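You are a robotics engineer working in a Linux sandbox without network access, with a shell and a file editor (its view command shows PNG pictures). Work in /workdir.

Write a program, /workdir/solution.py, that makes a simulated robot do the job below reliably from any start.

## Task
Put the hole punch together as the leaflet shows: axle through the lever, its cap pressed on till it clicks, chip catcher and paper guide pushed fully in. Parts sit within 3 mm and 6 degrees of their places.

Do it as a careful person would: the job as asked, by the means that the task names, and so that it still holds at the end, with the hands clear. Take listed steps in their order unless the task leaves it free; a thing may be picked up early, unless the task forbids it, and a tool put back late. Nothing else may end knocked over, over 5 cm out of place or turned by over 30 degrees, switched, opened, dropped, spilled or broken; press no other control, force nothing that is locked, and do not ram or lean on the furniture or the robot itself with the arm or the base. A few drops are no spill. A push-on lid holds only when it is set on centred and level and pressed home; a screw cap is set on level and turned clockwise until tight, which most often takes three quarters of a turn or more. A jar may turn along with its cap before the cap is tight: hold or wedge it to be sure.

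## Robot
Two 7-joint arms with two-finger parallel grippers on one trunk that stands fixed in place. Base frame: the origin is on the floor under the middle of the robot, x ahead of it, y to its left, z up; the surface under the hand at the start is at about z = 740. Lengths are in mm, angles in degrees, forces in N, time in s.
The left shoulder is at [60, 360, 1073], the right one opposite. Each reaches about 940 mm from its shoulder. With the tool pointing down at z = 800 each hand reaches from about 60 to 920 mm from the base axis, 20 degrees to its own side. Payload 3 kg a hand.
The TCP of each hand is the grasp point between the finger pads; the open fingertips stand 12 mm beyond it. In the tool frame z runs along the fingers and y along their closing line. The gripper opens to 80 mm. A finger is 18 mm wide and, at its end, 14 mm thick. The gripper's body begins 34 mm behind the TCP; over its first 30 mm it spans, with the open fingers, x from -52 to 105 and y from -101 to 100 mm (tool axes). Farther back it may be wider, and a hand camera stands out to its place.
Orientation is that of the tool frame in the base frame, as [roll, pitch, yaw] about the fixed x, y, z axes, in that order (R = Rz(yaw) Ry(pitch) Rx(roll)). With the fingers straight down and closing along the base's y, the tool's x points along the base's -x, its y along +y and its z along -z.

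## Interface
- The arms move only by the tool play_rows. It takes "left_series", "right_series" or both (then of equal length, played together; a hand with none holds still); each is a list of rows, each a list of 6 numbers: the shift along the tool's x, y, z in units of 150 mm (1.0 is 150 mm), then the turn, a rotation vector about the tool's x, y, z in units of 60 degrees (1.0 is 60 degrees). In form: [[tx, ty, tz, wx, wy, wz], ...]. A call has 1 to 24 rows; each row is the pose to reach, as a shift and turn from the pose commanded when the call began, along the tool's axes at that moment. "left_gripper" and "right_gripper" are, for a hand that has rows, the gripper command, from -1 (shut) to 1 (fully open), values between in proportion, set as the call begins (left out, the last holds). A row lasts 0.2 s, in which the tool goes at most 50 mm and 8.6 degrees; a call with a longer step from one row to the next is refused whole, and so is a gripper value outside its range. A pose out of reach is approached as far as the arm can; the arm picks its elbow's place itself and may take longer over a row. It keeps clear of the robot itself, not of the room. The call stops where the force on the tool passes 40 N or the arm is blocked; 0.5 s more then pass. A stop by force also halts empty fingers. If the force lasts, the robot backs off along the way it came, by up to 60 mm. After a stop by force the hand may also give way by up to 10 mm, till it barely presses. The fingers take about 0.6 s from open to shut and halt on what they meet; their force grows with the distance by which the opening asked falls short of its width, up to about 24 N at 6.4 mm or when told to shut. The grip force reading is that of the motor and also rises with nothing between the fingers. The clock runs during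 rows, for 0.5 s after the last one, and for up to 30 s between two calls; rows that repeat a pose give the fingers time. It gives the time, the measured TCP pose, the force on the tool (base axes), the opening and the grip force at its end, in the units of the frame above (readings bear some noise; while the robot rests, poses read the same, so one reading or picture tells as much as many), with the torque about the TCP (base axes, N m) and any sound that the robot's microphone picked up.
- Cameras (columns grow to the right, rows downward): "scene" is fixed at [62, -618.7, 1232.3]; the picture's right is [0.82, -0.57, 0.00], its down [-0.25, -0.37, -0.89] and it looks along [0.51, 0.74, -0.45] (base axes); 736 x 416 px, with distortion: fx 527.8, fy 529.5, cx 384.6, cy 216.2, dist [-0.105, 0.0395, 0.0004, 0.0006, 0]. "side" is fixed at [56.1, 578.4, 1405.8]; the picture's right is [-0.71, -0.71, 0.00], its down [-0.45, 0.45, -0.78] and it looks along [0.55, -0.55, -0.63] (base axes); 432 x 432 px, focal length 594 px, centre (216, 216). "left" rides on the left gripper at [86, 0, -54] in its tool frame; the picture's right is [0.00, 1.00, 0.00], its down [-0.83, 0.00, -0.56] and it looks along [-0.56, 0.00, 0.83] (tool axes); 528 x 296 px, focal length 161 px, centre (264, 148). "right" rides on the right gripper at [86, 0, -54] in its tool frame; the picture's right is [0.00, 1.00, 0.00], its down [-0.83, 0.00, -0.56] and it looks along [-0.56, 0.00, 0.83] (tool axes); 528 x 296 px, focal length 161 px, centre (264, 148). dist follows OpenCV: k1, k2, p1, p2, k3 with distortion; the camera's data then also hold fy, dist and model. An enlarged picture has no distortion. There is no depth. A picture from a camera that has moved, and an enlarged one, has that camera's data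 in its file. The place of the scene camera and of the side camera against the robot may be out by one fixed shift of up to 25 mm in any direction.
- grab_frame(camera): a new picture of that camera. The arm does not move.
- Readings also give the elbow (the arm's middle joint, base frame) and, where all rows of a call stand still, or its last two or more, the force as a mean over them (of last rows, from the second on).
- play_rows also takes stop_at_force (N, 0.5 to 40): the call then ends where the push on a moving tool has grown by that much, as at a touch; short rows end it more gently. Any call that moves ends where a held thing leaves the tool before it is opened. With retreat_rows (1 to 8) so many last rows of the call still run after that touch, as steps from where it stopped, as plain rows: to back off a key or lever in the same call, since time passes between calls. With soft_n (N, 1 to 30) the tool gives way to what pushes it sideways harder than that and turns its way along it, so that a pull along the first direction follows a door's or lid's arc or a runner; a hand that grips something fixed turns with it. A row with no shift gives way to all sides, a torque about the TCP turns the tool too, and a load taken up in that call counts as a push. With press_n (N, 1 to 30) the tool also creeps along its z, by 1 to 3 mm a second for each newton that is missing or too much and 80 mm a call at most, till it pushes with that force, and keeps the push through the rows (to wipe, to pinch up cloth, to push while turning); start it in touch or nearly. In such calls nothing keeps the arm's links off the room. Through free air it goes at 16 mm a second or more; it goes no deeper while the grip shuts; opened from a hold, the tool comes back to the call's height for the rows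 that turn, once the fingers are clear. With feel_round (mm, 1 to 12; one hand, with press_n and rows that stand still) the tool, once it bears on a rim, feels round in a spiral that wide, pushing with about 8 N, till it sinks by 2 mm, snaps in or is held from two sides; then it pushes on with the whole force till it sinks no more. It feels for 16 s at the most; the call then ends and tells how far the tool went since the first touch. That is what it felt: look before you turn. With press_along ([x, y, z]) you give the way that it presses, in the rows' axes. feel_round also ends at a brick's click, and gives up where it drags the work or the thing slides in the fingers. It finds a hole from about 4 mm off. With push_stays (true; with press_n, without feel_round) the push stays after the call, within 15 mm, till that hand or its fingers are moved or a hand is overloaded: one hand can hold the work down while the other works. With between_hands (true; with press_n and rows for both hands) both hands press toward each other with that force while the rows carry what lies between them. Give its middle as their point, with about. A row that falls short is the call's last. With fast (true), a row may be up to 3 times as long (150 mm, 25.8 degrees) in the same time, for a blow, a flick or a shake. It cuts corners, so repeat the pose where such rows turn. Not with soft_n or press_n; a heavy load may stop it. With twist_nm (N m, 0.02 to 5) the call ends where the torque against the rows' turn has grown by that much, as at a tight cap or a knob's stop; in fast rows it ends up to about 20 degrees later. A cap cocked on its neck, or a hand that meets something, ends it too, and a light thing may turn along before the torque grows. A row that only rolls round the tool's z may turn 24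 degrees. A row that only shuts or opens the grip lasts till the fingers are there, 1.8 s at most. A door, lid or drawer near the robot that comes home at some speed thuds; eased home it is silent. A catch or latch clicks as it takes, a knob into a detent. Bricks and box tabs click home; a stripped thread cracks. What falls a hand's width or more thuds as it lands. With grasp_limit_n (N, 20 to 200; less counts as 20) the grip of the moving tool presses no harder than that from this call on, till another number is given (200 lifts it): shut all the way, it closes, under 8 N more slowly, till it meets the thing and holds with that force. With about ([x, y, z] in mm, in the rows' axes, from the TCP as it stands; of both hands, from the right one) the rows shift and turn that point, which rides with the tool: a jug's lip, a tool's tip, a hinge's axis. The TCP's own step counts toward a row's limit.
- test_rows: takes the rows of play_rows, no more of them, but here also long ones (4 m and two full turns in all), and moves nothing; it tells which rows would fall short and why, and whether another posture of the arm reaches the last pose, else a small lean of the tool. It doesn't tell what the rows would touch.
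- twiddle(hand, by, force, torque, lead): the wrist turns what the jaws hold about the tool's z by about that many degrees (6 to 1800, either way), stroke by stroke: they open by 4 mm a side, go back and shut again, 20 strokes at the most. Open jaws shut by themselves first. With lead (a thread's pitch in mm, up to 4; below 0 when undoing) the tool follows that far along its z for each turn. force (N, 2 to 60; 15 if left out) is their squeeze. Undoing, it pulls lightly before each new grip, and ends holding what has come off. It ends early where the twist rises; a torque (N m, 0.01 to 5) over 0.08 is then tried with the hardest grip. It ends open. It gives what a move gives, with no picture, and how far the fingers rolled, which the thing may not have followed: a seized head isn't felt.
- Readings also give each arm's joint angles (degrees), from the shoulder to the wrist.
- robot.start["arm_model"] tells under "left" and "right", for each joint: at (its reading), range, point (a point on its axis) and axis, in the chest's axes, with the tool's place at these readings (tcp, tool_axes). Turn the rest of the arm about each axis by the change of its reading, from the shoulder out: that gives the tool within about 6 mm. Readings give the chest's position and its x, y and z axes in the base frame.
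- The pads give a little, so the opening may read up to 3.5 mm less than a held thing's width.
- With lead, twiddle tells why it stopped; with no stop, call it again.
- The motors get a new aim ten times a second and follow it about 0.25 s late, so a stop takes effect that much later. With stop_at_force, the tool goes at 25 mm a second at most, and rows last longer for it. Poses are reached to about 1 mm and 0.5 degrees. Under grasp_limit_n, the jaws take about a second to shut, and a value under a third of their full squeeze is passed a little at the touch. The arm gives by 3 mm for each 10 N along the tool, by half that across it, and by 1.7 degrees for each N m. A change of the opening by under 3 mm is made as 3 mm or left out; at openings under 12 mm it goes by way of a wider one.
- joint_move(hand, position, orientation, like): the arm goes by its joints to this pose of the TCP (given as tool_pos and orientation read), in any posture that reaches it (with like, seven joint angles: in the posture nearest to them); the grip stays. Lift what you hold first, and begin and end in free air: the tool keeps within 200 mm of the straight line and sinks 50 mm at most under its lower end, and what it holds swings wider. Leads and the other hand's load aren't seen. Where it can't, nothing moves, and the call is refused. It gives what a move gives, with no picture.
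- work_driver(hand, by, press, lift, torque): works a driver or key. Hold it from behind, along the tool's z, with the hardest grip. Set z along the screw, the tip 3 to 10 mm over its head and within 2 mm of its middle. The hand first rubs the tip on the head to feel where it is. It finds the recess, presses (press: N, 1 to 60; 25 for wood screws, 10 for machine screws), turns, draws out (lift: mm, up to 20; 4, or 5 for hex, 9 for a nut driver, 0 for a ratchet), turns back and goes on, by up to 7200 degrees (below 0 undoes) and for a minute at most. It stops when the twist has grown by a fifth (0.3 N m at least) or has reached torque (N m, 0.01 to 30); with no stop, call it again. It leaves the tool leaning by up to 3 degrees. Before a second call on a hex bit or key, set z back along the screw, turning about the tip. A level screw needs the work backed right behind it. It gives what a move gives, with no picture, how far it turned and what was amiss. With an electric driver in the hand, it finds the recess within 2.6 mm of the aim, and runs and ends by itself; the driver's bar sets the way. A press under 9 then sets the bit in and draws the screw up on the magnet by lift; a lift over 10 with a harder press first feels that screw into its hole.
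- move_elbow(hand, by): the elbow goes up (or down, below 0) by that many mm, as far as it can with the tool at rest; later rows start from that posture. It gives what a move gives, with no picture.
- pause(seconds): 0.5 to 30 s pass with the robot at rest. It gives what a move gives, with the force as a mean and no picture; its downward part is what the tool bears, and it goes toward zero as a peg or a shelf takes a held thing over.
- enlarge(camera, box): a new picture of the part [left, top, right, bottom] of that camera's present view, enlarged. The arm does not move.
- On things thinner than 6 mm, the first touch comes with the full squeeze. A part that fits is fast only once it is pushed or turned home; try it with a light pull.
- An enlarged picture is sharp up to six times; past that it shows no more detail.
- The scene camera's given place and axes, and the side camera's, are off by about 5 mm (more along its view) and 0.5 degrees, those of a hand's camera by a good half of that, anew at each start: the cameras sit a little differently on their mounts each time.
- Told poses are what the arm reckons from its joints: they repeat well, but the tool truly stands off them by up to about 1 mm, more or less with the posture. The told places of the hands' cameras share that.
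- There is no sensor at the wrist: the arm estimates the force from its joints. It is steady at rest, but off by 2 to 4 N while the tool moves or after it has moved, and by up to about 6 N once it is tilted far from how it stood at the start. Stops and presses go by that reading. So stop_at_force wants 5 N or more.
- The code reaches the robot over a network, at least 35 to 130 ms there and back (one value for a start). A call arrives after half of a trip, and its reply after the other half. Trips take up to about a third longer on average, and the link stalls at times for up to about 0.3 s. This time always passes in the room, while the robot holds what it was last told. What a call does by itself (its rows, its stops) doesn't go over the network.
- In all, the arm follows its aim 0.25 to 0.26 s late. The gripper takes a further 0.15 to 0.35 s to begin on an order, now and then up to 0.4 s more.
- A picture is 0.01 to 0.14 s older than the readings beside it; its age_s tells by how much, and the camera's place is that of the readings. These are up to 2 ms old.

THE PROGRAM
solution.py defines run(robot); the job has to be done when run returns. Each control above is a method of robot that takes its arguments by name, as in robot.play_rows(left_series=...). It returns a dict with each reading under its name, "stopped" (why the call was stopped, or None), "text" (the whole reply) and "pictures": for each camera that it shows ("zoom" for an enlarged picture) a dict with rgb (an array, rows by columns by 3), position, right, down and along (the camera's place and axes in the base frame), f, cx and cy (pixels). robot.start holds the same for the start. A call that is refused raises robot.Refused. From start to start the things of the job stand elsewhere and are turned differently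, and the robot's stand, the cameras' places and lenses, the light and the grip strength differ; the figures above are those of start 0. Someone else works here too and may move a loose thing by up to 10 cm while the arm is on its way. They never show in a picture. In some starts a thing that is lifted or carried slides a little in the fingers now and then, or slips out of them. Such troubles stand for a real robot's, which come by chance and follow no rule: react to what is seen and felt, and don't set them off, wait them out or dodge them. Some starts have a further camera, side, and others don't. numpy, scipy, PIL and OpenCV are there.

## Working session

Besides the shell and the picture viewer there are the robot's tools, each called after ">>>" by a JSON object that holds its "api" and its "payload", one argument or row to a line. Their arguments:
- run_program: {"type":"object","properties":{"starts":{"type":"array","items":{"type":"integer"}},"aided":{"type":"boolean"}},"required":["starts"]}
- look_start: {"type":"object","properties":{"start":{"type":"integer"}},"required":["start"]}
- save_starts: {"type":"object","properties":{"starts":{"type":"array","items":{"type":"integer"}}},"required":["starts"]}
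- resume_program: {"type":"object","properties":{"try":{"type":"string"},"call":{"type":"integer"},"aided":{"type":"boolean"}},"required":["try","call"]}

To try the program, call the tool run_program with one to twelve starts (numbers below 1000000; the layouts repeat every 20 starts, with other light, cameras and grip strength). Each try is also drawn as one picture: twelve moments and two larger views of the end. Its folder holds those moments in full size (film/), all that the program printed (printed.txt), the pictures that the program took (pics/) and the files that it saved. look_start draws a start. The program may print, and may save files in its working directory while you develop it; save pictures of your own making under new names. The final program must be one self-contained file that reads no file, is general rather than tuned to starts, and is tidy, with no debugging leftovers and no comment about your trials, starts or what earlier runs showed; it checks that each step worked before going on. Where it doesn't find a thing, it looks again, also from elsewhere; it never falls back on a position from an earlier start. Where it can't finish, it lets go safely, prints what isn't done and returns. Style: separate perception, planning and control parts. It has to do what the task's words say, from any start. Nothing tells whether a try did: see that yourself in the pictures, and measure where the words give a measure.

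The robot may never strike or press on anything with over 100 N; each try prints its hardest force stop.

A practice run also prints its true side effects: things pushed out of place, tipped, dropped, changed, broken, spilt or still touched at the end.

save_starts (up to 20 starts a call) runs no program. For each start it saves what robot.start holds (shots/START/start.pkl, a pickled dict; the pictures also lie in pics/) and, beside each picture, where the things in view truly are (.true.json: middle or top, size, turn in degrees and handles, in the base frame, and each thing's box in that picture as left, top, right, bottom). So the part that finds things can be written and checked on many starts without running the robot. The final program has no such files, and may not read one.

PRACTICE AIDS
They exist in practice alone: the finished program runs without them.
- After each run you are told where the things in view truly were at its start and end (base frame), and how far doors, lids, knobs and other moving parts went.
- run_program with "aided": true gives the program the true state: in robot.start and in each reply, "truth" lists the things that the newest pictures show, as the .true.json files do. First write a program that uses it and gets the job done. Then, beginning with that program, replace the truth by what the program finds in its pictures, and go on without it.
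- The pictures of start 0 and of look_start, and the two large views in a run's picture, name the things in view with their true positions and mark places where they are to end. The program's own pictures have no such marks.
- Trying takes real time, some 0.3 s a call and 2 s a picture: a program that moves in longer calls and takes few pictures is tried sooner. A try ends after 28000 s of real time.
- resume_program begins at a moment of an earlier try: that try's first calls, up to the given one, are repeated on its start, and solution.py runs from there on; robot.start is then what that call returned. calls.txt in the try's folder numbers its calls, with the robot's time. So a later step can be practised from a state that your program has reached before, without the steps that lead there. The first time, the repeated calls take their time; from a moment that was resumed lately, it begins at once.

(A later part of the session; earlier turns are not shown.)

```bash
cd /workdir/dev; cat src/24_search.py src/22_scene.py
```

```text
# ======================================================================================================================
# Perception: finding things
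# ======================================================================================================================

TINTS = {"lever": "red", "pin": "gold", "cap": "black", "spring": "steel", "axle": "grey", "catcher": "grey", "guide": "grey"}
ROLLS = {"lever": (0, 180), "catcher": (0, -90, 90), "guide": (0, -90, 90)}
RADII = {"spring": 6, "cap": 5, "pin": 14}
IN_HAND, SLIP, ASKEW = np.array([(2, 0.5, 2, 1.5, 5, 1.5), (6, 0, 6, 0, 12, 0), (0, 1, 0, 5, 0, 3)])
EVIDENCE = operator.attrgetter("evidence")
RESTS = {"axle": pose((104.5, -102.3, 18.3)) @ turn(Z, -90), "cap": pose((-21, -263, 13.9)) @ turn(Z, 90)}


class TopView:
    """A view laid out flat on a horizontal plane, with x along its columns and y along its rows."""

    def __init__(self, view, low, high, level, cell=1.0):
        self.view, self.level, self.cell = view, level, cell
        x, y = np.meshgrid(np.arange(low[0], high[0], cell), np.arange(low[1], high[1], cell))
        self.points = np.dstack([x, y, np.full(x.shape, level)])
        self.pixels = view.project(self.points)
        self.valid = view.holds(self.pixels, 6)
        self.wanted = np.ones(x.shape, bool)
        self.rgb = sample(view.smooth, self.pixels)

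    def mask(self, name):
        return (tint(name, self.rgb / self.view.grey) & self.valid).astype(np.float32)

    def cover(self, solids, border=2):
        """Takes the cells that these solids hide out of the search."""
        hidden = np.zeros(self.valid.shape, np.uint8)
        for shape, place in solids:
            for rings in shape.rings:
                corners, eye = apply(place, np.vstack(rings)), self.view.camera[:3, 3]
                flat = eye + (corners - eye) * (eye[2] - self.level) / np.maximum(eye[2] - corners[:, 2:], 10)
                cells = (flat - self.points[0, 0])[:, :2] / self.cell
                cv2.fillConvexPoly(hidden, cv2.convexHull(cells.astype(np.int32)), 1)
        self.valid = self.valid & ~cv2.dilate(hidden, np.ones((2 * border + 1,) * 2)).astype(bool)

    def peaks(self, scores, count, apart):
        """The cells with the highest scores, each well away from the better ones."""
        scores = np.where(self.valid & self.wanted, scores, 0).astype(np.float32)
        for _ in range(count):
            cell = np.unravel_index(scores.argmax(), scores.shape)
            if scores[cell] <= 0:
                return
            yield cell
            cv2.circle(scores, cell[::-1], apart, 0, -1)

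    def match(self, shape, posture, colour, count):
        """The places of its middle, and the headings, at which a shape's outline and colour fit best."""
        eye = shape.middle + 5000 * posture[2, :3]
        points, tangents = shape.edge_points(eye), apply(posture, shape.tangents)
        seen = (np.abs(tangents[:, 2]) < 0.5) & ~shape.hides(points, eye)
        spots = apply(posture, points[seen] - shape.middle) @ (1, 1j, 0) / 2
        doubled = -(tangents[seen, :2] @ (1, 1j)) ** 2
        field = edge_field(sample((self.view.matte if shape.shiny else self.view).smooth, self.pixels))
        field = field * self.valid * cv2.dilate(self.mask(colour), np.ones((5, 5)))
        field = cv2.GaussianBlur(np.dstack([field.real, field.imag]), (0, 0), 1.3)[::2, ::2]
        half, headings, scores = int(shape.extent / 2) + 2, np.arange(0, 360, 4), []
        for spin in np.exp(1j * np.radians(headings)):
            kernel = np.zeros((2 * half + 1,) * 2, np.complex64)
            cells = np.round(spots * spin)
            kernel[cells.imag.astype(int) + half, cells.real.astype(int) + half] = doubled * spin ** 2
            scores.append(cv2.filter2D(field[..., 0], -1, kernel.real, borderType=cv2.BORDER_CONSTANT)
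                          + cv2.filter2D(field[..., 1], -1, kernel.imag, borderType=cv2.BORDER_CONSTANT))
        best = np.kron(np.max(scores, axis=0), np.ones((2, 2)))[:self.valid.shape[0], :self.valid.shape[1]]
        return [(self.points[i, j], headings[np.argmax([s[i // 2, j // 2] for s in scores])])
                for i, j in self.peaks(best, count, 40)]

    def centroid(self, weights, spot, radius):
        weights = weights * (np.linalg.norm(self.points - spot, axis=2) < radius)
        return np.tensordot(weights, self.points) / weights.sum() if weights.any() else spot

    def blobs(self, weights, size, count, least):
        """The middles of the strongest blobs."""
        density = cv2.GaussianBlur((weights * self.valid).astype(np.float32), (0, 0), size / 4)
        return [self.points[cell] for cell in self.peaks(density - least, count, int(size))]


def postures_of(kind):
    """The rotations in which a small round part may rest."""
    lying = [turn(Z, heading) for heading in range(0, 180 if kind == "spring" else 360, 10 if kind == "pin" else 15)]
    return lying + [UPRIGHT] + [inverse(UPRIGHT)] * (kind != "spring")


def guesses(kind, top, roll):
    """Rough places of a kind of part: where its middle is seen, and the rotations worth trying there."""
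    mask = top.mask(TINTS[kind])
    if kind == "pin":
        spots = [top.centroid(mask, spot, radius) for spot in top.blobs(mask, 30, 2, 0.15) for radius in (42, 22)]
    elif kind == "cap":
        spots = top.blobs(mask - 1.5 * cv2.blur(mask, (45, 45)), 22, 2, 0.2)
    elif kind == "spring":
        shade = top.rgb.mean(axis=2) / top.view.grey.mean()
        spots = top.blobs(np.minimum(np.abs(cv2.GaussianBlur(shade, (0, 0), 2.0) - shade), 0.25) * mask, 20, 4, 0.025)
    else:
        return [(spot, [turn(Z, heading + more) @ turn(X, roll) for more in (-1.5, 0, 1.5, 178.5, 180, 181.5)])
                for spot, heading in top.match(SHAPES[kind], turn(X, roll), TINTS[kind], 2)]
    return [(spot, postures_of(kind)) for spot in spots]


def rest_along(scene, kind, eye, spot, rotation, tipping):
    """The resting pose of a part whose middle lies on the ray from the eye through the spot."""
    shape, middle = SHAPES[kind], spot
    for _ in range(2):
        place = pose(middle) @ rotation @ pose(-shape.middle)
        if kind == "pin" and rotation[2, 0] > 0.9:
            place = shifted(place, (scene.board[2, 3] - place[2, 3]) * Z)
        else:
            place = scene.settle(kind, place, tipping)
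        settled = apply(place, shape.middle)
        middle = eye + (spot - eye) * (settled[2] - eye[2]) / (spot[2] - eye[2])
    return shifted(place, middle - settled)


def slide_onto(view, kind, place, radius):
    """Moves a pose across the view to where the picture bears it out best; also returns the evidence."""
    outline = Outline(view, SHAPES[kind], inverse(view.camera) @ place)
    evidence, _, shift = outline.slide(radius, TINTS.get(kind))
    return shifted(place, view.camera[:3, :2] @ shift / outline.scale), evidence


def appraise(views, kind, place):
    """A part at this pose, with the evidence for it in the views and the share of its outline that they bear out."""
    outlines = [Outline(view, SHAPES[kind], inverse(view.camera) @ place) for view in views]
    evidence, shares = np.array([outline.slide(1.0, TINTS.get(kind))[:2] for outline in outlines]).T
    lengths = [outline.lengths.sum() for outline in outlines]
    thing = Thing(kind, levelled(kind, place))
    thing.evidence, thing.share = evidence.sum(), shares @ lengths / max(sum(lengths), 30)
    return thing


def closer_fit(views, kind, place, spreads=(3, 3, 2, 3, 3, 4)):
    body = Body(SHAPES[kind], place, spreads)
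    return appraise(refine(views, [body], (3, 2, 1.5, 1, 0.7), views[0].station), kind, body.pose)


def identify(scene, kind, views, spot, rotations, radius):
    """The best fit of a resting part round a spot of the first view."""
    view, shape, eye = views[0], SHAPES[kind], views[0].camera[:3, 3]
    tries = []
    for rotation, tipping in itertools.product(rotations, (24,) if kind in SMALL else (24, 0)):
        place, evidence = slide_onto(view, kind, rest_along(scene, kind, eye, spot, rotation, tipping), radius)
        tries.append((place, rotation, evidence + sum(slide_onto(other, kind, place, 3)[1] for other in views[1:])))
    found = []
    for (place, rotation, _), tipping in itertools.product(sorted(tries, key=lambda item: -item[2])[:3], (24, 0)):
        place = rest_along(scene, kind, eye, apply(place, shape.middle), rotation, tipping)
        found.append(closer_fit(views, kind, slide_onto(view, kind, place, 4)[0], (3, 3, 0.7, 2, 2, 6)))
    return max(found, key=EVIDENCE)


def at_any_slant(views, kind, middle):
    """The best fit of a part that leans on something, round a point that two views show."""
    across_views, tries = np.vstack([view.camera[:3, :2].T for view in views]), []
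    for heading, pitch in itertools.product(range(0, 360, 15), range(-60, 61, 15)):
        place = pose(middle) @ turn(Z, heading) @ turn(Y, pitch) @ pose(-SHAPES[kind].middle)
        slides = [(slide_onto(view, kind, place, 10)[0] - place)[:3, 3] @ view.camera[:3, :2] for view in views]
        place = shifted(place, np.linalg.lstsq(across_views, np.concatenate(slides), rcond=0.1)[0])
        tries.append((sum(slide_onto(view, kind, place, 2.5)[1] for view in views), place))
    tries.sort(key=lambda item: -item[0])
    return max((closer_fit(views, kind, place, (3, 3, 3, 8, 8, 8)) for _, place in tries[:4]), key=EVIDENCE)


def right_way_round(views, place, expected):
    """The cap's pose or that pose end for end, going by where its dark hole is seen, or else by the expected pose."""
    rings = np.multiply.outer((2.5, 6.8), [(0, np.cos(t), np.sin(t)) for t in np.arange(16) * np.pi / 8])

    def evidence(option):
        total = 0.02 * option[:3, 0] @ expected[:3, 0]
        for view in views:
            pixels = view.project(apply(slide_onto(view, "cap", option, 2.5)[0], rings))
            inner, outer = np.log(sample(view.smooth.mean(axis=2), pixels) + 2)
            eye = view.camera[:3, 3]
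            facing = option[:3, 0] @ unit(option[:3, 3] - eye)
            if facing > 0.25 and not hidden(option[None, :3, 3], eye, view.blockers, SHAPES["cap"])[0]:
                total += facing * np.clip(np.percentile(outer, 25) - np.median(inner) - 0.45, -0.45, 0.6)
        return total

    return max(place, end_for_end("cap", place), key=evidence)


def recognise(scene, thing, views):
    """The best fit of a part in close views: near the pose that it is thought to have, or at rest in another."""
    kind, views = thing.kind, sorted(views, key=lambda view: view.camera[2, 2])
    body, middle = Body(thing.shape, thing.pose, None), pose(thing.shape.middle)
    body.search(views, (4.5, 4.5, 3, 0, 0, 3), np.full(6, 1.5), 1.5)
    found = [closer_fit(views, kind, body.pose)]

    def shake(limits, steps):
        body.pose = max(found, key=EVIDENCE).pose
        poses = np.array([body.pose @ middle @ nudge(six) @ inverse(middle) for six in grid(limits, steps)])
        return [closer_fit(views, kind, place) for place, _ in body.choose(views, poses, 1.5)]

    if kind in SMALL:
        found.append(identify(scene, kind, views, thing.middle, postures_of(kind), 8))
        if kind == "pin" and max(found, key=EVIDENCE).share < 0.33:
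            found.append(at_any_slant(views, kind, thing.middle))
    else:
        found += shake((36, 4.5, 3, 0, 0, 2), (1.5, 1.5, 3, 1, 1, 1))
        best = max(found, key=EVIDENCE)
        heading = flattened(shifted(best.pose, -best.pose[:3, 3]), 0)
        rotations = [heading @ turn(Z, more) @ turn(X, roll) for more in (0, 180) for roll in ROLLS.get(kind, (0,))]
        found.append(identify(scene, kind, views, best.middle, rotations, 8))
        for _ in range(0 if kind in ROUND else 2):
            found += shake((0, 4.5, 6, 20, 10, 0), (1, 1.5, 1.5, 5, 1.25, 1))
    best = max(found, key=EVIDENCE)
    if kind == "cap":
        best.pose = right_way_round(views, best.pose, thing.pose)
    return best


def grip_guesses(kind, load, expected, views, slip, askew):
    """Poses in the hand, with their spreads, that are worth a closer fit; the first view is that hand's own.

    The part may have slid and swung between the pads by `slip` times the usual, and a large one may sit askew.
    """
    freedom = np.array([1, 1, 1, 1, 0.15 if kind == "cap" else 1 if kind in SMALL else min(slip, 1) ** 1.5, 1])
    swing = 80 / max(np.linalg.norm(apply(expected, load.shape.corners), axis=1).max(), 20)
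    bodies = [Body(load.shape, expected, None, load.hand) for _ in range(1 + (askew and kind not in SMALL))]
    for body in bodies[1:]:
        body.search(views[:1], ASKEW, np.full(6, 0.5), 0.8)
    for body in bodies:
        found = body.search(views, SLIP * freedom * slip, (1.2, 1, 1.2, 1, swing, 1), 1.2, 0.05 / load.shape.trust ** 0.6)
        for place, _ in found[:1 if kind in SMALL else 3]:
            yield place, IN_HAND * freedom * min(slip, 1)


def top_view(scene, view, low, high, level):
    """A top view in which what is known to stand on the table is left out of the search."""
    top = TopView(view, low, high, level)
    on_frame = int(level > scene.frame[2, 3] + 20)
    top.cover(scene.solids()[on_frame:-1] + scene.surroundings()[1:])
    return top


def find_parts(scene, views):
    """Replaces the scene's loose parts by those that the views show best."""
    before = [thing for thing in scene.things if thing.seat is None]
    scene.things = [thing for thing in scene.things if thing.seat is not None]
    for view in views:
        view.blockers = list(view.blockers) + scene.solids()
    tops = []
    for view in views:
        eye, middle = view.camera[:3, 3], scene.board[:3, 3]
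        top = top_view(scene, view, (middle[0] - 390, eye[1] - 330), (middle[0] + 200, eye[1] + 330), middle[2] + 6)
        top.wanted = (top.points[..., 1] - middle[1]) * np.sign(eye[1] - middle[1]) > -25
        tops.append(top)
    for kind in KIT:
        add_parts(scene, kind, tops, CHANCE, [thing.pose for thing in before if thing.kind == kind])
        for top in tops:
            top.cover([(thing.shape, thing.pose) for thing in scene.loose(kind)])


def add_parts(scene, kind, tops, least_share, likely=()):
    """Looks for a kind of part in top views and at its likely poses, and keeps as many of the best finds as the kit has."""
    wanted, found = KIT[kind] - len(scene.fitted(kind)), scene.loose(kind)
    likely = [*likely, scene.board @ RESTS[kind]] if kind in RESTS else likely
    for top, place in itertools.product(tops, likely if wanted else ()):
        found.append(appraise([top.view], kind, slide_onto(top.view, kind, place, 4)[0]))
        found[-1].evidence *= 1.5
    for roll in ROLLS.get(kind, (0,)) if wanted else ():
        if not (roll and found and max(found, key=EVIDENCE).share > 0.35):
            found += [identify(scene, kind, [top.view], *guess, RADII.get(kind, 18))
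                      for top in tops for guess in guesses(kind, top, roll)]
    scene.things = [thing for thing in scene.things if thing not in found]
    for thing in sorted(found, key=EVIDENCE, reverse=True):
        others = [other for other in scene.things + scene.mistakes if other.kind == kind]
        plausible = thing.share > least_share and not any(map(thing.overlaps, others)) and scene.has_room_for(thing)
        if plausible and len(scene.loose(kind)) < wanted:
            scene.things.append(thing)


def hiding_places(scene, last_seen):
    """Spots to search when a part is not seen from above: on and round the frame, then all over the table."""
    near = apply(scene.frame, [(110, 25, 0), (110, -25, 0), (-25, 10, 21), (-25, -10, 21), (20, 95, 0), (20, -95, 0)])
    far = apply(scene.board, [(x, y, 0) for x in (-110, 70, -290) for y in (0, -180, 180, -360, 360)])
    return [spot for spots in (near, far) for spot in sorted(spots, key=lambda spot: np.linalg.norm(spot - last_seen))]


def blue_spot(views, height):
    """Roughly where the frame is, going by its colour."""
    spots = []
    for view in views:
        eye = view.camera[:3, 3]
        top = TopView(view, eye[:2] - (350, 600), eye[:2] + 600, height + 35, 5.0)
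        spots += [(cv2.GaussianBlur(top.mask("blue"), (0, 0), 10), top)]
    density, top = max(spots, key=lambda item: item[0].max())
    cell = np.unravel_index(density.argmax(), density.shape)
    return top.points[cell] - 35 * Z if density[cell] > 0.2 else None


def find_frame(scene, views, spot):
    """The frame's pose: where it was last seen, or round a rough place with any heading; None if it is at neither."""
    def closer(place, bonus):
        body, seen = Body(SHAPES["frame"], place, (5, 5, 0.5, 0.1, 0.1, 3)), [copy.copy(view) for view in views]
        for view in seen:
            view.blockers = view.blockers + [(thing.shape, place @ thing.seat.pose) for thing in scene.things if thing.seat]
        body.search(seen, (6, 6, 0, 0, 0, 4), (1.5, 1.5, 1, 1, 1, 1), 1.5)
        return body.share(refine(seen, [body], (3, 2, 1.5, 1))) + bonus, body.pose

    fits = [(0.22, None)] + ([] if scene.frame is None else [closer(scene.frame, 0.1)])
    if spot is not None:
        bodies = [Body(SHAPES["frame"], pose(spot) @ turn(Z, yaw), None) for yaw in range(-180, 180, 12)]
        best = max(bodies, key=lambda body: body.search(views, (45, 45, 0, 0, 0, 4), (5, 5, 1, 1, 1, 4), 4)[0][1])
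        fits.append(closer(best.pose, 0))
    return max(fits, key=lambda fit: fit[0])[1]


def find_board(views, frame):
    """The pose of the board on which the frame stands."""
    body = Body(SHAPES["board"], flattened(frame, frame[2, 3]), (3, 3, 0.05, 0.02, 0.02, 1))
    body.search(views, (70, 70, 0, 0, 0, 6), (5, 5, 1, 1, 1, 1.5), 4)
    refine(views, [body], (6, 4, 2, 1.5))
    return flattened(body.pose, frame[2, 3])


def ring_contrast(view, inner, outer, places):
    """For each pose, how much brighter the picture is at the inner points than at the outer ones."""
    brightness, total = cv2.GaussianBlur(np.log(view.smooth.mean(axis=2) + 10), (0, 0), 0.8), 0
    pixels = [view.project(np.einsum("nij,mj->nmi", places[:, :3, :3], ring) + places[:, None, :3, 3]) for ring in (inner, outer)]
    step = sample(brightness, pixels[0]) - sample(brightness, pixels[1])
    return (np.clip(step, -0.3, 0.3) * view.holds(pixels[0]) * view.holds(pixels[1])).sum(axis=1)


def find_leaflet(scene, views):
    """The pose of the bright card behind the board, if there is one."""
    shape = SHAPES["leaflet"]
    inward = np.cross(shape.tangents, shape.planes[0, 4, :3])
    inward *= np.sign(np.sum(inward * (shape.points.mean(axis=0) - shape.points), axis=1))[:, None]
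    place = scene.board @ pose((220, 0, -BOARD_THICKNESS))
    for width, steps in ((10, (8, 12, 3)), (3, (1.5, 2, 0.5))):
        grid = itertools.product(np.arange(-11, 12) * steps[0], np.arange(-12, 13) * steps[1], np.arange(-5, 6) * steps[2])
        places = np.array([place @ pose((x, y, 0)) @ turn(Z, yaw) for x, y, yaw in grid])
        contrast = sum(ring_contrast(view, shape.points + width * inward, shape.points - width * inward, places) for view in views)
        place = places[contrast.argmax()]
    return place if contrast.max() > 5 else None


def find_clutter(scene, views):
    """Points on the heap of cloth beside the board, taken to rise steeply from its rim."""
    points = [np.zeros((0, 3))]
    for view in views:
        eye = view.camera[:3, 3]
        top = TopView(view, eye[:2] - (350, 500), eye[:2] + 500, scene.table, 5.0)
        heap = cv2.morphologyEx(top.mask("teal").astype(np.uint8), cv2.MORPH_CLOSE, np.ones((3, 3)))
        inside = cv2.distanceTransform(cv2.morphologyEx(heap, cv2.MORPH_OPEN, np.ones((5, 5))), cv2.DIST_L2, 3) * top.cell
        chosen = (inside > 0) & (np.sign(top.points[..., 1] - scene.board[1, 3]) == np.sign(eye[1] - scene.board[1, 3]))
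        points.append(top.points[chosen] + np.outer(np.minimum(1.5 * inside[chosen], 150), Z))
    return np.vstack(points)


# ======================================================================================================================
# Perception: what is known of the scene
# ======================================================================================================================

KIT = {"lever": 1, "catcher": 1, "guide": 1, "axle": 1, "pin": 2, "cap": 1, "spring": 2}
KIT_ORDER = {kind: rank for rank, kind in enumerate(KIT)}
ROUND = ("spring", "pin", "axle", "cap")
SMALL = ("spring", "pin", "cap")
BALANCE = {"lever": 30, "catcher": 85, "guide": 85, "axle": 92, "pin": 35, "cap": 9, "spring": 10}
UPRIGHT = turn(Y, -90)
TABLE_HEIGHT = 740.0


class Thing:
    """A part of the kit; once it is fitted, it has a `seat` on the frame and is `short` of home by so much."""

    def __init__(self, kind, place):
        self.kind, self.pose, self.shape = kind, place, SHAPES[kind]
        self.evidence = self.share = self.short = 0.0
        self.seat, self.clicked = None, False

    @property
    def middle(self):
        return apply(self.pose, self.shape.middle)

    def overlaps(self, other):
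        return any(np.mean(a.shape.distance(apply(inverse(a.pose) @ b.pose, b.shape.skin())) < 2.5) > 0.3
                   for a, b in ((self, other), (other, self)))


def levelled(kind, place):
    """A round part's pose, spun about its axis so that its y is horizontal."""
    if kind not in ROUND:
        return place
    side, top = across(place[:3, 0])
    return pose(place[:3, 3], np.column_stack([place[:3, 0], side, top]))


def end_for_end(kind, place):
    return place @ pose(2 * SHAPES[kind].middle[0] * X) @ turn(Z, 180)


def flattened(place, height):
    """The pose of something that stands flat at a height."""
    return pose((*place[:2, 3], height)) @ turn(Z, np.degrees(np.arctan2(place[1, 0], place[0, 0])))


class Scene:
    """The board, the frame, the parts and the things that stand about them."""

    def __init__(self):
        self.board = self.frame = self.first_frame = self.leaflet = None
        self.clutter = self.bumps = np.zeros((0, 3))
        self.things, self.mistakes = [], []

    @property
    def table(self):
        return self.board[2, 3] - BOARD_THICKNESS

    def move_frame(self, place):
        self.frame = flattened(place, self.board[2, 3])
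        for thing in self.things:
            if thing.seat is not None:
                thing.pose = self.frame @ thing.seat.before(thing.short)

    def loose(self, kind):
        return [thing for thing in self.things if thing.kind == kind and thing.seat is None]

    def fitted(self, kind):
        return [thing for thing in self.things if thing.kind == kind and thing.seat is not None]

    def free_seats(self, kind):
        return [seat for seat in SEATS[kind] if not any(thing.seat is seat for thing in self.things)]

    def dismiss(self, thing):
        """Forgets a part that is not there, and keeps it from being found again."""
        self.things.remove(thing)
        self.mistakes.append(thing)

    def forgive(self):
        """Forgets the finds that were dismissed and the places at which the fingers met something."""
        self.mistakes, self.bumps = [], self.bumps[:0]

    def solids(self, without=()):
        """Shapes and poses of what stands on the board."""
        parts = [(thing.shape, thing.pose) for thing in self.things if thing not in without]
        return [(SHAPES["frame"], self.frame)] + parts + [(SHAPES["bushings"], self.board)]

    def surroundings(self):
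        return [(SHAPES["board"], self.board)] + [(SHAPES["leaflet"], self.leaflet)] * (self.leaflet is not None)

    def has_room_for(self, thing):
        """Whether a loose part at its pose would be outside the frame and the larger parts."""
        skin = apply(thing.pose, thing.shape.skin())
        small = [other for other in self.things if other is thing or KIT_ORDER[other.kind] > KIT_ORDER[thing.kind]]
        return all(np.mean(shape.distance(apply(inverse(place), skin)) < -1.5) < 0.15
                   for shape, place in self.solids(small)[:-1])

    def ground(self, points, inset=0.0):
        """The height of the table, board or frame under each point."""
        heights = [SHAPES[kind].heights(apply(inverse(place), points), inset) + place[2, 3]
                   for kind, place in (("board", self.board), ("frame", self.frame))]
        return np.maximum(np.max(heights, axis=0), self.table)

    def settle(self, kind, place, tipping=24):
        """The pose in which a part comes to rest if it is let down from this one and may tip by so much."""
        balance, axis = apply(place, BALANCE[kind] * X), across(place[:3, 0])[0]
        pitches = np.unique(np.linspace(-tipping, tipping, 25))
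        poses = [shifted(turn(axis, pitch) @ shifted(place, -balance), balance) for pitch in pitches]
        points = np.array([apply(p, np.vstack([SHAPES[kind].corners, SHAPES[kind].skin(7.0)])) for p in poses])
        hover = (points[..., 2] - self.ground(points.reshape(-1, 3), 1.5).reshape(len(poses), -1)).min(axis=1)
        return shifted(poses[hover.argmax()], -hover.max() * Z)

    def snap(self, kind, place):
        """A round part's pose, put right where it is nearly upright or nearly at rest on the ground."""
        if kind not in ROUND:
            return place
        middle, upright = SHAPES[kind].middle, abs(place[2, 0]) > 0.95
        if upright:
            place = pose(apply(place, middle)) @ turn(Y, -90 * np.sign(place[2, 0])) @ pose(-middle)
        settled = self.settle(kind, levelled(kind, place), 0 if upright else 6 if kind in SMALL else 2.4)
        return settled if np.linalg.norm(apply(settled, middle) - apply(place, middle)) < 3.5 else place
```

```bash
cd /workdir/dev; cat src/50_cell.py src/34_grasps.py
```

```text
# ======================================================================================================================
# Control: both arms at the table
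# ======================================================================================================================

FAINT = {"cap": 0.16, "spring": 0.2}
CLEAR_HEIGHT = 1060


def cube(centres, half):
    """The corners of a box round each of the points."""
    return (np.reshape(centres, (-1, 1, 3)) + half * np.array(list(itertools.product((-1, 1), repeat=3)))).reshape(-1, 3)


class Cell:
    """The two arms and what is known of the table; moves among the things and looks at them."""

    def __init__(self, robot):
        self.arms = left, right = Arm(robot, "left"), Arm(robot, "right")
        left.other, right.other = right, left
        self.scene = Scene()

    def travel(self, arm, target, terrain=None, tolerance=6):
        """Takes a hand to a pose, over whatever is in the way; failing that, from a fresh start at its home."""
        terrain = terrain or Terrain(self.scene)
        arm.withdraw()
        for attempt in range(2):
            if attempt:
                self.park(arm, terrain)
            poses = plan_route(arm, terrain, target)
            if poses:
                self.follow(arm, poses)
                if max(gap(arm.tool, target)) < tolerance and not arm.is_cramped():
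                    return
        arm.shunned.append(target)
        raise Setback("the arm does not get there")

    @staticmethod
    def follow(arm, poses, **options):
        arm.station = object()
        stopped = arm.play(poses + poses[-1:] * 2, **options)
        if stopped:
            raise Setback(f"a move was stopped: {stopped}")
        arm.raise_elbow()

    def park(self, arm, terrain=None, yielding=False):
        """Takes a hand home; the other one makes way first if it must and is free to."""
        arm.withdraw()
        for attempt in range(4):
            if gap(arm.tool, arm.home)[0] < 10:
                break
            terrain, other = terrain or Terrain(self.scene), arm.other
            poses = plan_route(arm, terrain, arm.home)
            if poses is None and not (yielding or other.load or other.way_out is not None):
                self.park(other, terrain, True)
                poses = plan_route(arm, terrain, arm.home)
            if poses and attempt < 2:
                self.follow(arm, poses)
            else:
                self.grope_home(arm, terrain, attempt)
        if gap(arm.tool, arm.home)[0] > 100:
            raise Setback("the arm does not get home")
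        if np.abs(arm.angles - arm.parked).max() > 40:
            arm.straighten()

    def grope_home(self, arm, terrain, attempt):
        """Heads home when there is no roomy way: by a tight one, by an even turn of all joints, or from high up."""
        poses = attempt < 2 and plan_route(arm, terrain, arm.home, 5)
        if not poses:
            arm.shift(max((CLEAR_HEIGHT if attempt else 950) - arm.tool[2, 3], 0) * Z, stop_at_force=12)
        if not poses and attempt and arm.tool[2, 3] > CLEAR_HEIGHT - 30:
            arm.straighten()
        else:
            self.follow(arm, poses or joint_route(arm, arm.parked, arm.home), stop_at_force=12)

    def nearer_arm(self, point):
        """The arm on the point's side, with the other one out of its way."""
        arm = self.arms[0 if point[1] > 0.6 * self.scene.board[1, 3] else 1]
        self.park(arm.other)
        return arm

    def picture(self, arm, points):
        return arm.view(arm.enlargement(*arm.framing(points)), self.scene.solids())

    def viewpoints(self, arm, terrain, focus, subjects, distance, eyes=(), way=np.zeros(3)):
        """Tool poses from which a camera sees the subjects well, at the distance or farther off; the best first."""
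        other = arm.other
        _, joints, _ = other.kinematics.forward(other.angles[None])
        forearm = Shape()
        forearm.round(joints[0, 3], joints[0, 4], 65, edges=False)
        blockers = self.scene.solids() + other.solids() + [(SHAPES["camera"], other.tool), (forearm.finish(), np.eye(4))]
        tools = plan_views(arm, terrain, focus, subjects, blockers, eyes, way, distance + np.array([0, 55, 120]))
        if not len(tools):
            raise Setback("there is no place to look from")
        return tools

    def face(self, arm, terrain, tools):
        """Takes a hand near enough to the first of the viewpoints that it can get to."""
        arm.withdraw()
        for tool in tools[:6]:
            poses = plan_route(arm, terrain, tool)
            if poses:
                self.follow(arm, poses)
                distance, angle = gap(arm.tool, tool)
                if distance < 40 and angle < 20:
                    return
                self.park(arm, terrain)
        self.travel(arm, tools[0], terrain, 40)

    def tour(self, arm, focus, subjects, distance, eyes=(), way=np.zeros(3)):
        """Stops at two viewpoints on different sides of the subjects, the better one last."""
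        terrain = Terrain(self.scene)
        best = self.viewpoints(arm, terrain, focus, subjects, distance, eyes, way)
        second = self.viewpoints(arm, terrain, focus, subjects, distance, [*eyes, apply(best[0], MOUNT[:3, 3])], way)
        for tools in (second, best):
            self.face(arm, terrain, tools)
            yield

    def two_views(self, arm, focus, subjects, zone, distance, eyes=()):
        return [self.picture(arm, zone) for _ in self.tour(arm, focus, subjects, distance, eyes)][::-1]

    def get_bearings(self):
        """Calibrates the cameras and finds the frame roughly."""
        for arm in self.arms:
            arm.shift(max(1100 - arm.tool[2, 3], 0) * Z)
            self.follow(arm, between(arm.tool, hand_pose((560, arm.side * 260, 1130), 0, -21)))
            arm.calibrate()
        for x in (560, 400, 700):
            for arm in self.arms:
                self.follow(arm, between(arm.tool, hand_pose((x, arm.side * 260, 1130), 0, -21)))
            spot = blue_spot([arm.wide_view() for arm in self.arms], TABLE_HEIGHT + BOARD_THICKNESS)
            if spot is not None:
                return spot
        raise Setback("the frame is not to be seen")

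    def survey(self):
        """Finds the frame and all loose parts from above, and the first time also what stands about them."""
        scene, first = self.scene, self.scene.board is None
        centre = self.get_bearings() - 50 * X if first else scene.board[:3, 3] - 20 * X
        for arm in sorted(self.arms, key=lambda arm: arm.side * (arm.tool[1, 3] - centre[1])):
            target = hand_pose(centre + (0, arm.side * 170, 380), 0, -21)
            if first:
                self.follow(arm, between(arm.tool, target))
            else:
                self.travel(arm, target, tolerance=20)
            arm.jaws(80)
        wides = [arm.wide_view() for arm in self.arms]
        views = [arm.view(arm.mosaic((37, 100, 163))) for arm in self.arms]
        frame = find_frame(scene, views, blue_spot(wides, centre[2]))
        if frame is None:
            raise Setback("the frame is not to be seen")
        if first:
            scene.board, scene.first_frame = find_board(views, frame), frame
            scene.leaflet, scene.clutter = find_leaflet(scene, wides), find_clutter(scene, wides)
        scene.move_frame(frame)
        find_parts(scene, views)

    def search_at(self, spot, kind):
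        """Looks for a kind of part round a spot, from close by."""
        arm, terrain = self.nearer_arm(spot), Terrain(self.scene)
        try:
            self.face(arm, terrain, self.viewpoints(arm, terrain, spot, [(SHAPES["patch"], pose(spot), np.inf)], 250))
        except Setback:
            return
        view = arm.view(arm.mosaic((94, 157)), self.scene.solids())
        add_parts(self.scene, kind, [top_view(self.scene, view, spot - 150, spot + 150, spot[2] + 6)], 0.25)

    def inspect(self, thing):
        """Looks at a loose part from two sides; tells whether it is there, and corrects its pose."""
        zone = cube(apply(thing.pose, thing.shape.corners), 10)
        subjects = [(thing.shape, thing.pose, np.inf)]
        views = self.two_views(self.nearer_arm(thing.middle), thing.middle, subjects, zone, 155 + thing.shape.extent)
        found = recognise(self.scene, thing, views)
        thing.pose, thing.share = self.scene.snap(thing.kind, found.pose), found.share
        faint = thing.kind in FAINT and thing.middle[2] < self.scene.frame[2, 3] + 40
        return found.share > (FAINT[thing.kind] if faint else 0.25) and self.scene.has_room_for(thing)

    def confirm(self, kind):
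        """A loose part of this kind that a close look bears out, if there is one."""
        for thing in self.scene.loose(kind):
            if self.inspect(thing):
                return thing
            self.scene.dismiss(thing)
        return None


# ======================================================================================================================
# Planning: grasps and transfers
# ======================================================================================================================

# The lines on which the pads can bear, the best first: a frame at the line's middle whose y is the closing line, the
# line's length, and the part's width there. The spare ones only serve to lay a part down elsewhere.
GRIPS = {
    "spring": [(pose((10, 0, 0)), 20, 13.7)],
    "pin": [(pose((43.1, 0, 0)), 9.8, 15.7)],
    "lever": [(pose((x, 0, z)) @ turn(Y, -15), 18, width) for x, z, width in ((67, 8.7, 34), (82, 12.6, 34), (116, 22.4, 36.6))],
    "axle": [(pose((139.7, 0, 0)), 14, 17.8)],
    "cap": [(pose((8.4, 0, 0)), 16.8, 17.8)],
    "catcher": [(pose((123, 0, 14)), 15.8, 30.4)],
    "guide": [(pose((137.4, 0, 15)), 12.8, 21.4)],
}
SPARE_GRIPS = {
    "spring": [(pose((10, 0, 0)) @ turn(Z, 90), 10, 20)],
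    "lever": [(pose((19.6, y, 6)) @ turn(Z, 90), 20, 65) for y in (-40, 40)],
    "axle": [(pose((94, 0, 0)), 20, 7.7)],
    "catcher": [(pose((85, 0, 6)), 20, 30.6)] + [(pose((123, 0, 21)) @ turn(Z, a), 28, 15.5) for a in (-90, 90)],
    "guide": [(pose((85, 0, 6)), 20, 13.1)] + [(pose((137.6, 0, 22)) @ turn(Z, a), 20, 13.2) for a in (-90, 90)],
}
SLACK = 11.0
RIGHTING = {"lever": 60, "catcher": 25, "guide": 25}
COST = operator.attrgetter("cost")


class Seat:
    """Where a part belongs on the frame, and how it gets there.

    It is lined up at each of the `stages`, distances from home of which at most two leave it clear of the frame. It
    may be let go as far as `short` from home and pushed on, and from as near as `fall` it slides home by itself.
    `brace` is where the other hand's fingertips hold the frame against the push of `force` newtons, and their opening.
    `feints` (distance, x, y, roll) take it past one wall at a time.
    """

    def __init__(self, place, way, stages, hands=("left", "right"), short=0, brace=None, force=0, fall=0, span=0, feints=()):
        self.pose, self.way, self.stages, self.hands, self.fall = place, way, stages, hands, fall
        self.short, self.brace, self.force, self.span, self.feints = short, brace, force, span, feints

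    def mouth(self, side):
        """Where the part enters the frame; of a seat that spans the frame, the end on this side."""
        return self.before(self.stages[:2][-1])[:3, 3] + side * self.span * (Y - Z / 3)

    def before(self, distance):
        return shifted(self.pose, -distance * self.way)

    def path(self, start, end):
        """The poses by which a part goes from one distance to a smaller one."""
        return [shifted(self.before(distance), (x, y, 0)) @ turn(X, roll)
                for distance, x, y, roll in self.feints if start > distance > end] + [self.before(end)]

    def offsets(self, place):
        """How far a part at a pose on the frame is from home along the way, and how far beside the way."""
        offset = (self.pose - place)[:3, 3]
        return offset @ self.way, np.linalg.norm(np.cross(offset, self.way))


PAST_CHEEKS = [(33, 0, -1.2, 4), (26.5, 0, -1.2, 4), (26.5, 0, 2.3, 4), (21, 0, 1.5, 0)]
INTO_CRADLE = [(9, -1.2, 0, 0), (4.3, -1.2, 0, 0), (4.3, 1.2, 0, 0), (1.5, 1.2, 0, 0)]
SEATS = {
    "spring": [Seat(pose((15, y, 44.6)) @ UPRIGHT, -Z, (20, 8, 0.5)) for y in (-40, 40)],
    "pin": [Seat(pose((15, y, 26.2)) @ UPRIGHT, -Z, (55, 43, 23, 0.5), fall=9) for y in (-40, 40)],
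    "lever": [Seat(pose((57, 0, 79.1)) @ turn(Z, 180), -Z, (46, 34, 11, 0.3), span=50, feints=PAST_CHEEKS + INTO_CRADLE)],
    "axle": [Seat(pose((57, 71.4, 79.1)) @ turn(Z, -90), Y, (150, 138), ("right",), 0, ((57, 61, 79), 18), 18)],
    "cap": [Seat(pose((57, 62, 78.6)) @ turn(Z, 90), -Y, (28,), ("left",), 0, ((57, -76, 79), 0), 30)],
    "catcher": [Seat(pose((15, 53.8, 4.4)) @ turn(Z, -90), Y, (132, 120), ("right",), 45, ((6, 61, 15), 16), 27)],
    "guide": [Seat(pose((-43.4, -30.4, 4.4)) @ turn(Z, 90), -Y, (109, 97), ("left",), 0, ((-45, -61, 15), 16), 27)],
}


def pad_insets(points):
    """How far points, given in the tool's frame, lie inside the rim of the finger pads."""
    return np.min([9 - np.abs(points[..., 0]), 12 - points[..., 2], points[..., 2] + 7], axis=0)


class Grasps:
    """Grasps of a part that differ only by a shift: a tool pose in the part's frame, the shifts, and their costs."""

    SHIFTS = np.array([(x, 0, z) for x in range(-6, 11, 2) for z in range(11)], float)

    def __init__(self, kind, rank, grip, angle, yaw):
        line, length, self.width = grip
        self.spare = rank >= len(GRIPS[kind])
        self.tool = line @ turn(Y, angle) @ hand_pose((0, 0, 0), yaw)
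        self.shifts = self.SHIFTS * (1, 1, 1 if abs(angle) <= 90 else -1) @ line[:3, :3].T
        back, shifts = inverse(self.tool), (self.shifts @ self.tool[:3, :3])[:, None]
        self.contact = apply(line, np.outer(np.linspace(-0.5, 0.5, 21) * length, X))
        inset = pad_insets(apply(back, self.contact) - shifts)
        bearing = np.clip(inset / 4, 0, 1).mean(axis=1) * length
        self.costs = np.where(bearing > 2.5, 8 / np.maximum(bearing, 1), np.inf) - 0.01 * inset.max(axis=1) + 0.6 * rank
        layers = (1,) if kind in ROUND else (1, 0.6, 0.2)
        skin = apply(back, np.vstack([SHAPES[kind].skin(7.0) * (1, layer, 1) for layer in layers]))
        fingers = (fingers_shape(round(self.width + SLACK)), 4) if self.spare else (fingers_shape(round(self.width + 6)), 1)
        for shape, margin in (fingers, (SHAPES["palm"], 4), (SHAPES["camera"], 4)):
            near = skin[shape.distance(skin) < 20]
            if len(near):
                self.costs[shape.distance((near - shifts).reshape(-1, 3)).reshape(len(shifts), -1).min(axis=1) < margin] = np.inf


@functools.cache
def grasps_of(kind):
    angles = np.arange(-90, 91, 11.25) if kind in ROUND else np.arange(-180, 180, 15)
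    grips = enumerate(GRIPS[kind] + SPARE_GRIPS.get(kind, []))
    families = [Grasps(kind, rank, grip, angle, yaw) for rank, grip in grips for angle in angles for yaw in (0, 180)]
    return [family for family in families if np.isfinite(family.costs).any()]


def spins(kind, place):
    return [levelled(kind, place) @ turn(X, spin) for spin in range(0, 360, 18)] if kind in ROUND else [place]


def equivalents(kind, place):
    """The poses in which a part would look the same."""
    return spins(kind, place) + [end_for_end(kind, spun) for spun in spins(kind, place) if kind == "spring"]


def rate_holds(arm, terrain, kind, places, approach=STILL):
    """For every grasp, the cost of holding the part at the best of these places, and which place that is.

    With its fingers shut, the hand also has to fit at the places moved by each shift of the approach.
    """
    families = grasps_of(kind)
    table = np.full((len(places), len(families), len(Grasps.SHIFTS)), np.inf)
    least = np.full(len(families), np.inf)
    tools = np.array(places)[:, None] @ np.array([family.tool for family in families])
    chosen = np.argwhere((tools[..., 2, 2] < -0.35) & (np.abs(tools[..., 2, 1]) < 0.4))
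    if len(chosen):
        candidates = tools[tuple(chosen.T)]
        costs = reach_costs(arm, candidates, terrain) + 2 * np.abs(candidates[:, 2, 1])
        for (i, j), cost in zip(chosen[costs.argsort()], np.sort(costs)):
            if cost < least[j] + 0.1:
                usable = np.isfinite(families[j].costs)
                shifts = families[j].shifts[usable] @ places[i][:3, :3].T
                table[i, j, usable] = cost + np.max([terrain.hand_costs(
                    shifted(tools[i, j], back), families[j].width + (2 if back.any() else SLACK), shifts)
                    for back in approach], axis=0)
                least[j] = table[:, j].min()
    return table.min(axis=0), table.argmin(axis=0)


@dataclasses.dataclass
class Transfer:
    """How an arm takes a part from its origin to a goal, with the tool at `grasp` in the part's frame.

    The fingers meet the part at `width`, along the points of `contact`, and may turn it until they are at `narrowest`.
    """

    arm: object
    cost: float
    width: float
    narrowest: float
    grasp: np.ndarray
    origin: np.ndarray
    goal: np.ndarray = None
    seat: Seat = None
    short: float = 0.0
    contact: np.ndarray = None


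def best_transfer(arm, kind, origins, goals, takes, gives, seat=None, short=0.0):
    """An arm's best way of taking a part from one of its equivalent poses to one of several others."""
    families = grasps_of(kind)
    costs = np.array([family.costs for family in families]) + takes[0] + gives[0]
    best = np.unravel_index(costs.argmin(), costs.shape)
    family = families[best[0]]
    return Transfer(arm, costs[best], family.width, family.width - 4.5, shifted(family.tool, family.shifts[best[1]]),
                    origins[takes[1][best]], goals[gives[1][best]], seat, short, family.contact)


def pinches(points):
    """Where the fingers can close on a small part whose skin is given in the tool's axes: TCPs, width and costs."""
    for x in np.arange(points[:, 0].min(), points[:, 0].max() + 1, 4):
        band = points[np.abs(points[:, 0] - x) < 8]
        low, high = band[:, 1].min(), band[:, 1].max()
        contacts = np.array([band[np.abs(band[:, 1] - side) < 0.7].mean(axis=0) for side in (low, high)])
        skew = np.linalg.norm((contacts[0] - contacts[1])[::2]) / (high - low)
        inset = 9 - np.abs(contacts[:, 0] - x).max()
        depths = np.array([-2.0, 0, 1.5, 3, 5][0 if high - low > 13 and skew < 0.1 else 2:])
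        if skew < 0.5 and high - low < 80 - SLACK:
            tcps = np.array([(x, (low + high) / 2, contacts[:, 2].max() + depth - 12) for depth in depths])
            yield tcps, high - low, 5 * skew + 2 / inset + 1.2 * np.maximum(3 - depths, 0) ** 1.3 / 2


def plan_pinch(arms, terrain, thing):
    """A makeshift grasp that does for lifting a small part out of a tight place, or None."""
    skin = apply(thing.pose, thing.shape.skin(1.5))
    tools = np.array([hand_pose(thing.middle + 8 * Z, yaw, tilt) @ turn(X, roll)
                      for yaw in range(0, 360, 15) for tilt in (-40, -25, -12, 0, 12, 25, 40) for roll in (-14, 0, 14)])
    reach = np.array([reach_costs(arm, tools, terrain) for arm in arms]) + 4 * np.abs(tools[:, 2, 1])
    best, least = None, np.inf
    for i in reach.min(axis=0).argsort():
        rotation, effort = tools[i, :3, :3], reach[:, i].min()
        for tcps, width, costs in pinches(skin @ rotation) if effort < least else ():
            if effort + costs.min() < least:
                tcps = tcps @ rotation.T
                costs = effort + costs + terrain.hand_costs(pose(tcps[0], rotation), width + SLACK, tcps - tcps[0])
                if costs.min() < least:
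                    least, grasp = costs.min(), inverse(thing.pose) @ pose(tcps[costs.argmin()], rotation)
                    best = Transfer(arms[reach[:, i].argmin()], least, width, 2.0, grasp, thing.pose)
    return best


def resting_poses(scene, terrain, kind):
    """Free places at which a part can be put down to be gripped anew."""
    shape = SHAPES[kind]
    postures = [turn(Z, heading) for heading in range(0, 360, 45)] + [UPRIGHT] * (kind in ("spring", "cap"))
    for spot in terrain.flat_spots(shape.extent + 30, scene.board[:2, 3] * (1, 0.5) - (130, 0), 3):
        for posture in postures:
            yield scene.settle(kind, pose(spot) @ posture @ pose(-shape.middle), 10 * (kind in ("pin", "axle", "lever")))


def plan_transfer(scene, arms, thing, seats):
    """How to take a part to a free seat, or else to a place from which it can go there next.

    A part that lies on its side is laid down nearly upright, and rights itself.
    """
    kind, terrain = thing.kind, Terrain(scene, [thing])
    origins = equivalents(kind, thing.pose)
    takes = {arm: rate_holds(arm, terrain, kind, origins) for arm in arms}
    endings = []
    for seat, arm in itertools.product(seats, arms):
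        for short in {seat.short, seat.short / 2, 0} if arm.hand in seat.hands else ():
            goals = spins(kind, scene.frame @ seat.before(short))
            approach = np.outer(np.arange(0, seat.stages[0] - short + 15, 16), -scene.frame[:3, :3] @ seat.way)
            costs, which = rate_holds(arm, terrain, kind, goals, approach if seat.brace else STILL)
            costs[[family.spare for family in grasps_of(kind)]] = np.inf
            endings.append((arm, goals, (costs + short / 100, which), seat, short))

    def onward(places, holds):
        return min((best_transfer(arm, kind, places, goals, holds[arm], *rest) for arm, goals, *rest in endings), key=COST)

    best = onward(origins, takes)
    least = best.cost - 2.5
    for place in resting_poses(scene, terrain, kind) if best.cost > 5 else ():
        drops = places = equivalents(kind, place)
        gives = holds = {arm: rate_holds(arm, terrain, kind, places) for arm in arms}
        if kind in RIGHTING and (abs(thing.pose[2, 1]) > 0.5 or thing.pose[2, 2] < 0):
            drops = [scene.settle(kind, place @ turn(X, side * RIGHTING[kind]), 0) for side in (-1, 1)]
            gives = {arm: rate_holds(arm, terrain, kind, drops) for arm in arms}
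        first = min((best_transfer(arm, kind, origins, drops, takes[arm], gives[arm]) for arm in arms), key=COST)
        cost = 0.5 * first.cost + onward(places, holds).cost
        if cost < least:
            best, least = first, cost
    if best.cost > 6 and kind in SMALL:
        best = min(best, plan_pinch(arms, terrain, thing) or best, key=COST)
    return best if np.isfinite(best.cost) else None


def plan_rest(scene, arm, kind):
    """The tool pose at which an arm can best put down what it holds."""
    terrain = Terrain(scene)
    places = [alike for place in resting_poses(scene, terrain, kind) for alike in equivalents(kind, place)]
    tools = np.array(places) @ inverse(arm.load.pose)
    tools = tools[tools[:, 2, 2] < min(-0.35, tools[:, 2, 2].min() + 0.1)]
    costs = reach_costs(arm, tools, terrain) + 2 * np.abs(tools[:, 2, 1])
    costs += np.minimum([terrain.hand_costs(tool, arm.opening + SLACK)[0] for tool in tools], 10)
    return tools[costs.argmin()]


def with_tip_moved(grip, offset):
    """The likeliest pose of a part in the hand if its tip is off by so much: a long part swings, a short one slides."""
    tip = grip[:3, 3]
    swing = np.cross(tip, offset) / (tip @ tip + 60 ** 2)
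    return nudge(np.r_[offset - np.cross(swing, tip), np.degrees(swing)]) @ grip


def tool_for(kind, grip, goal, tool):
    """The tool pose that brings a part, held at `grip`, to a goal; a round part spins as little as can be from `tool`."""
    if kind in ROUND:
        held = tool @ grip
        swing = turn(np.cross(held[:3, 0], goal[:3, 0]), angle_between(held[:3, 0], goal[:3, 0]))
        goal = pose(goal[:3, 3], swing[:3, :3] @ held[:3, :3])
    return goal @ inverse(grip)
```

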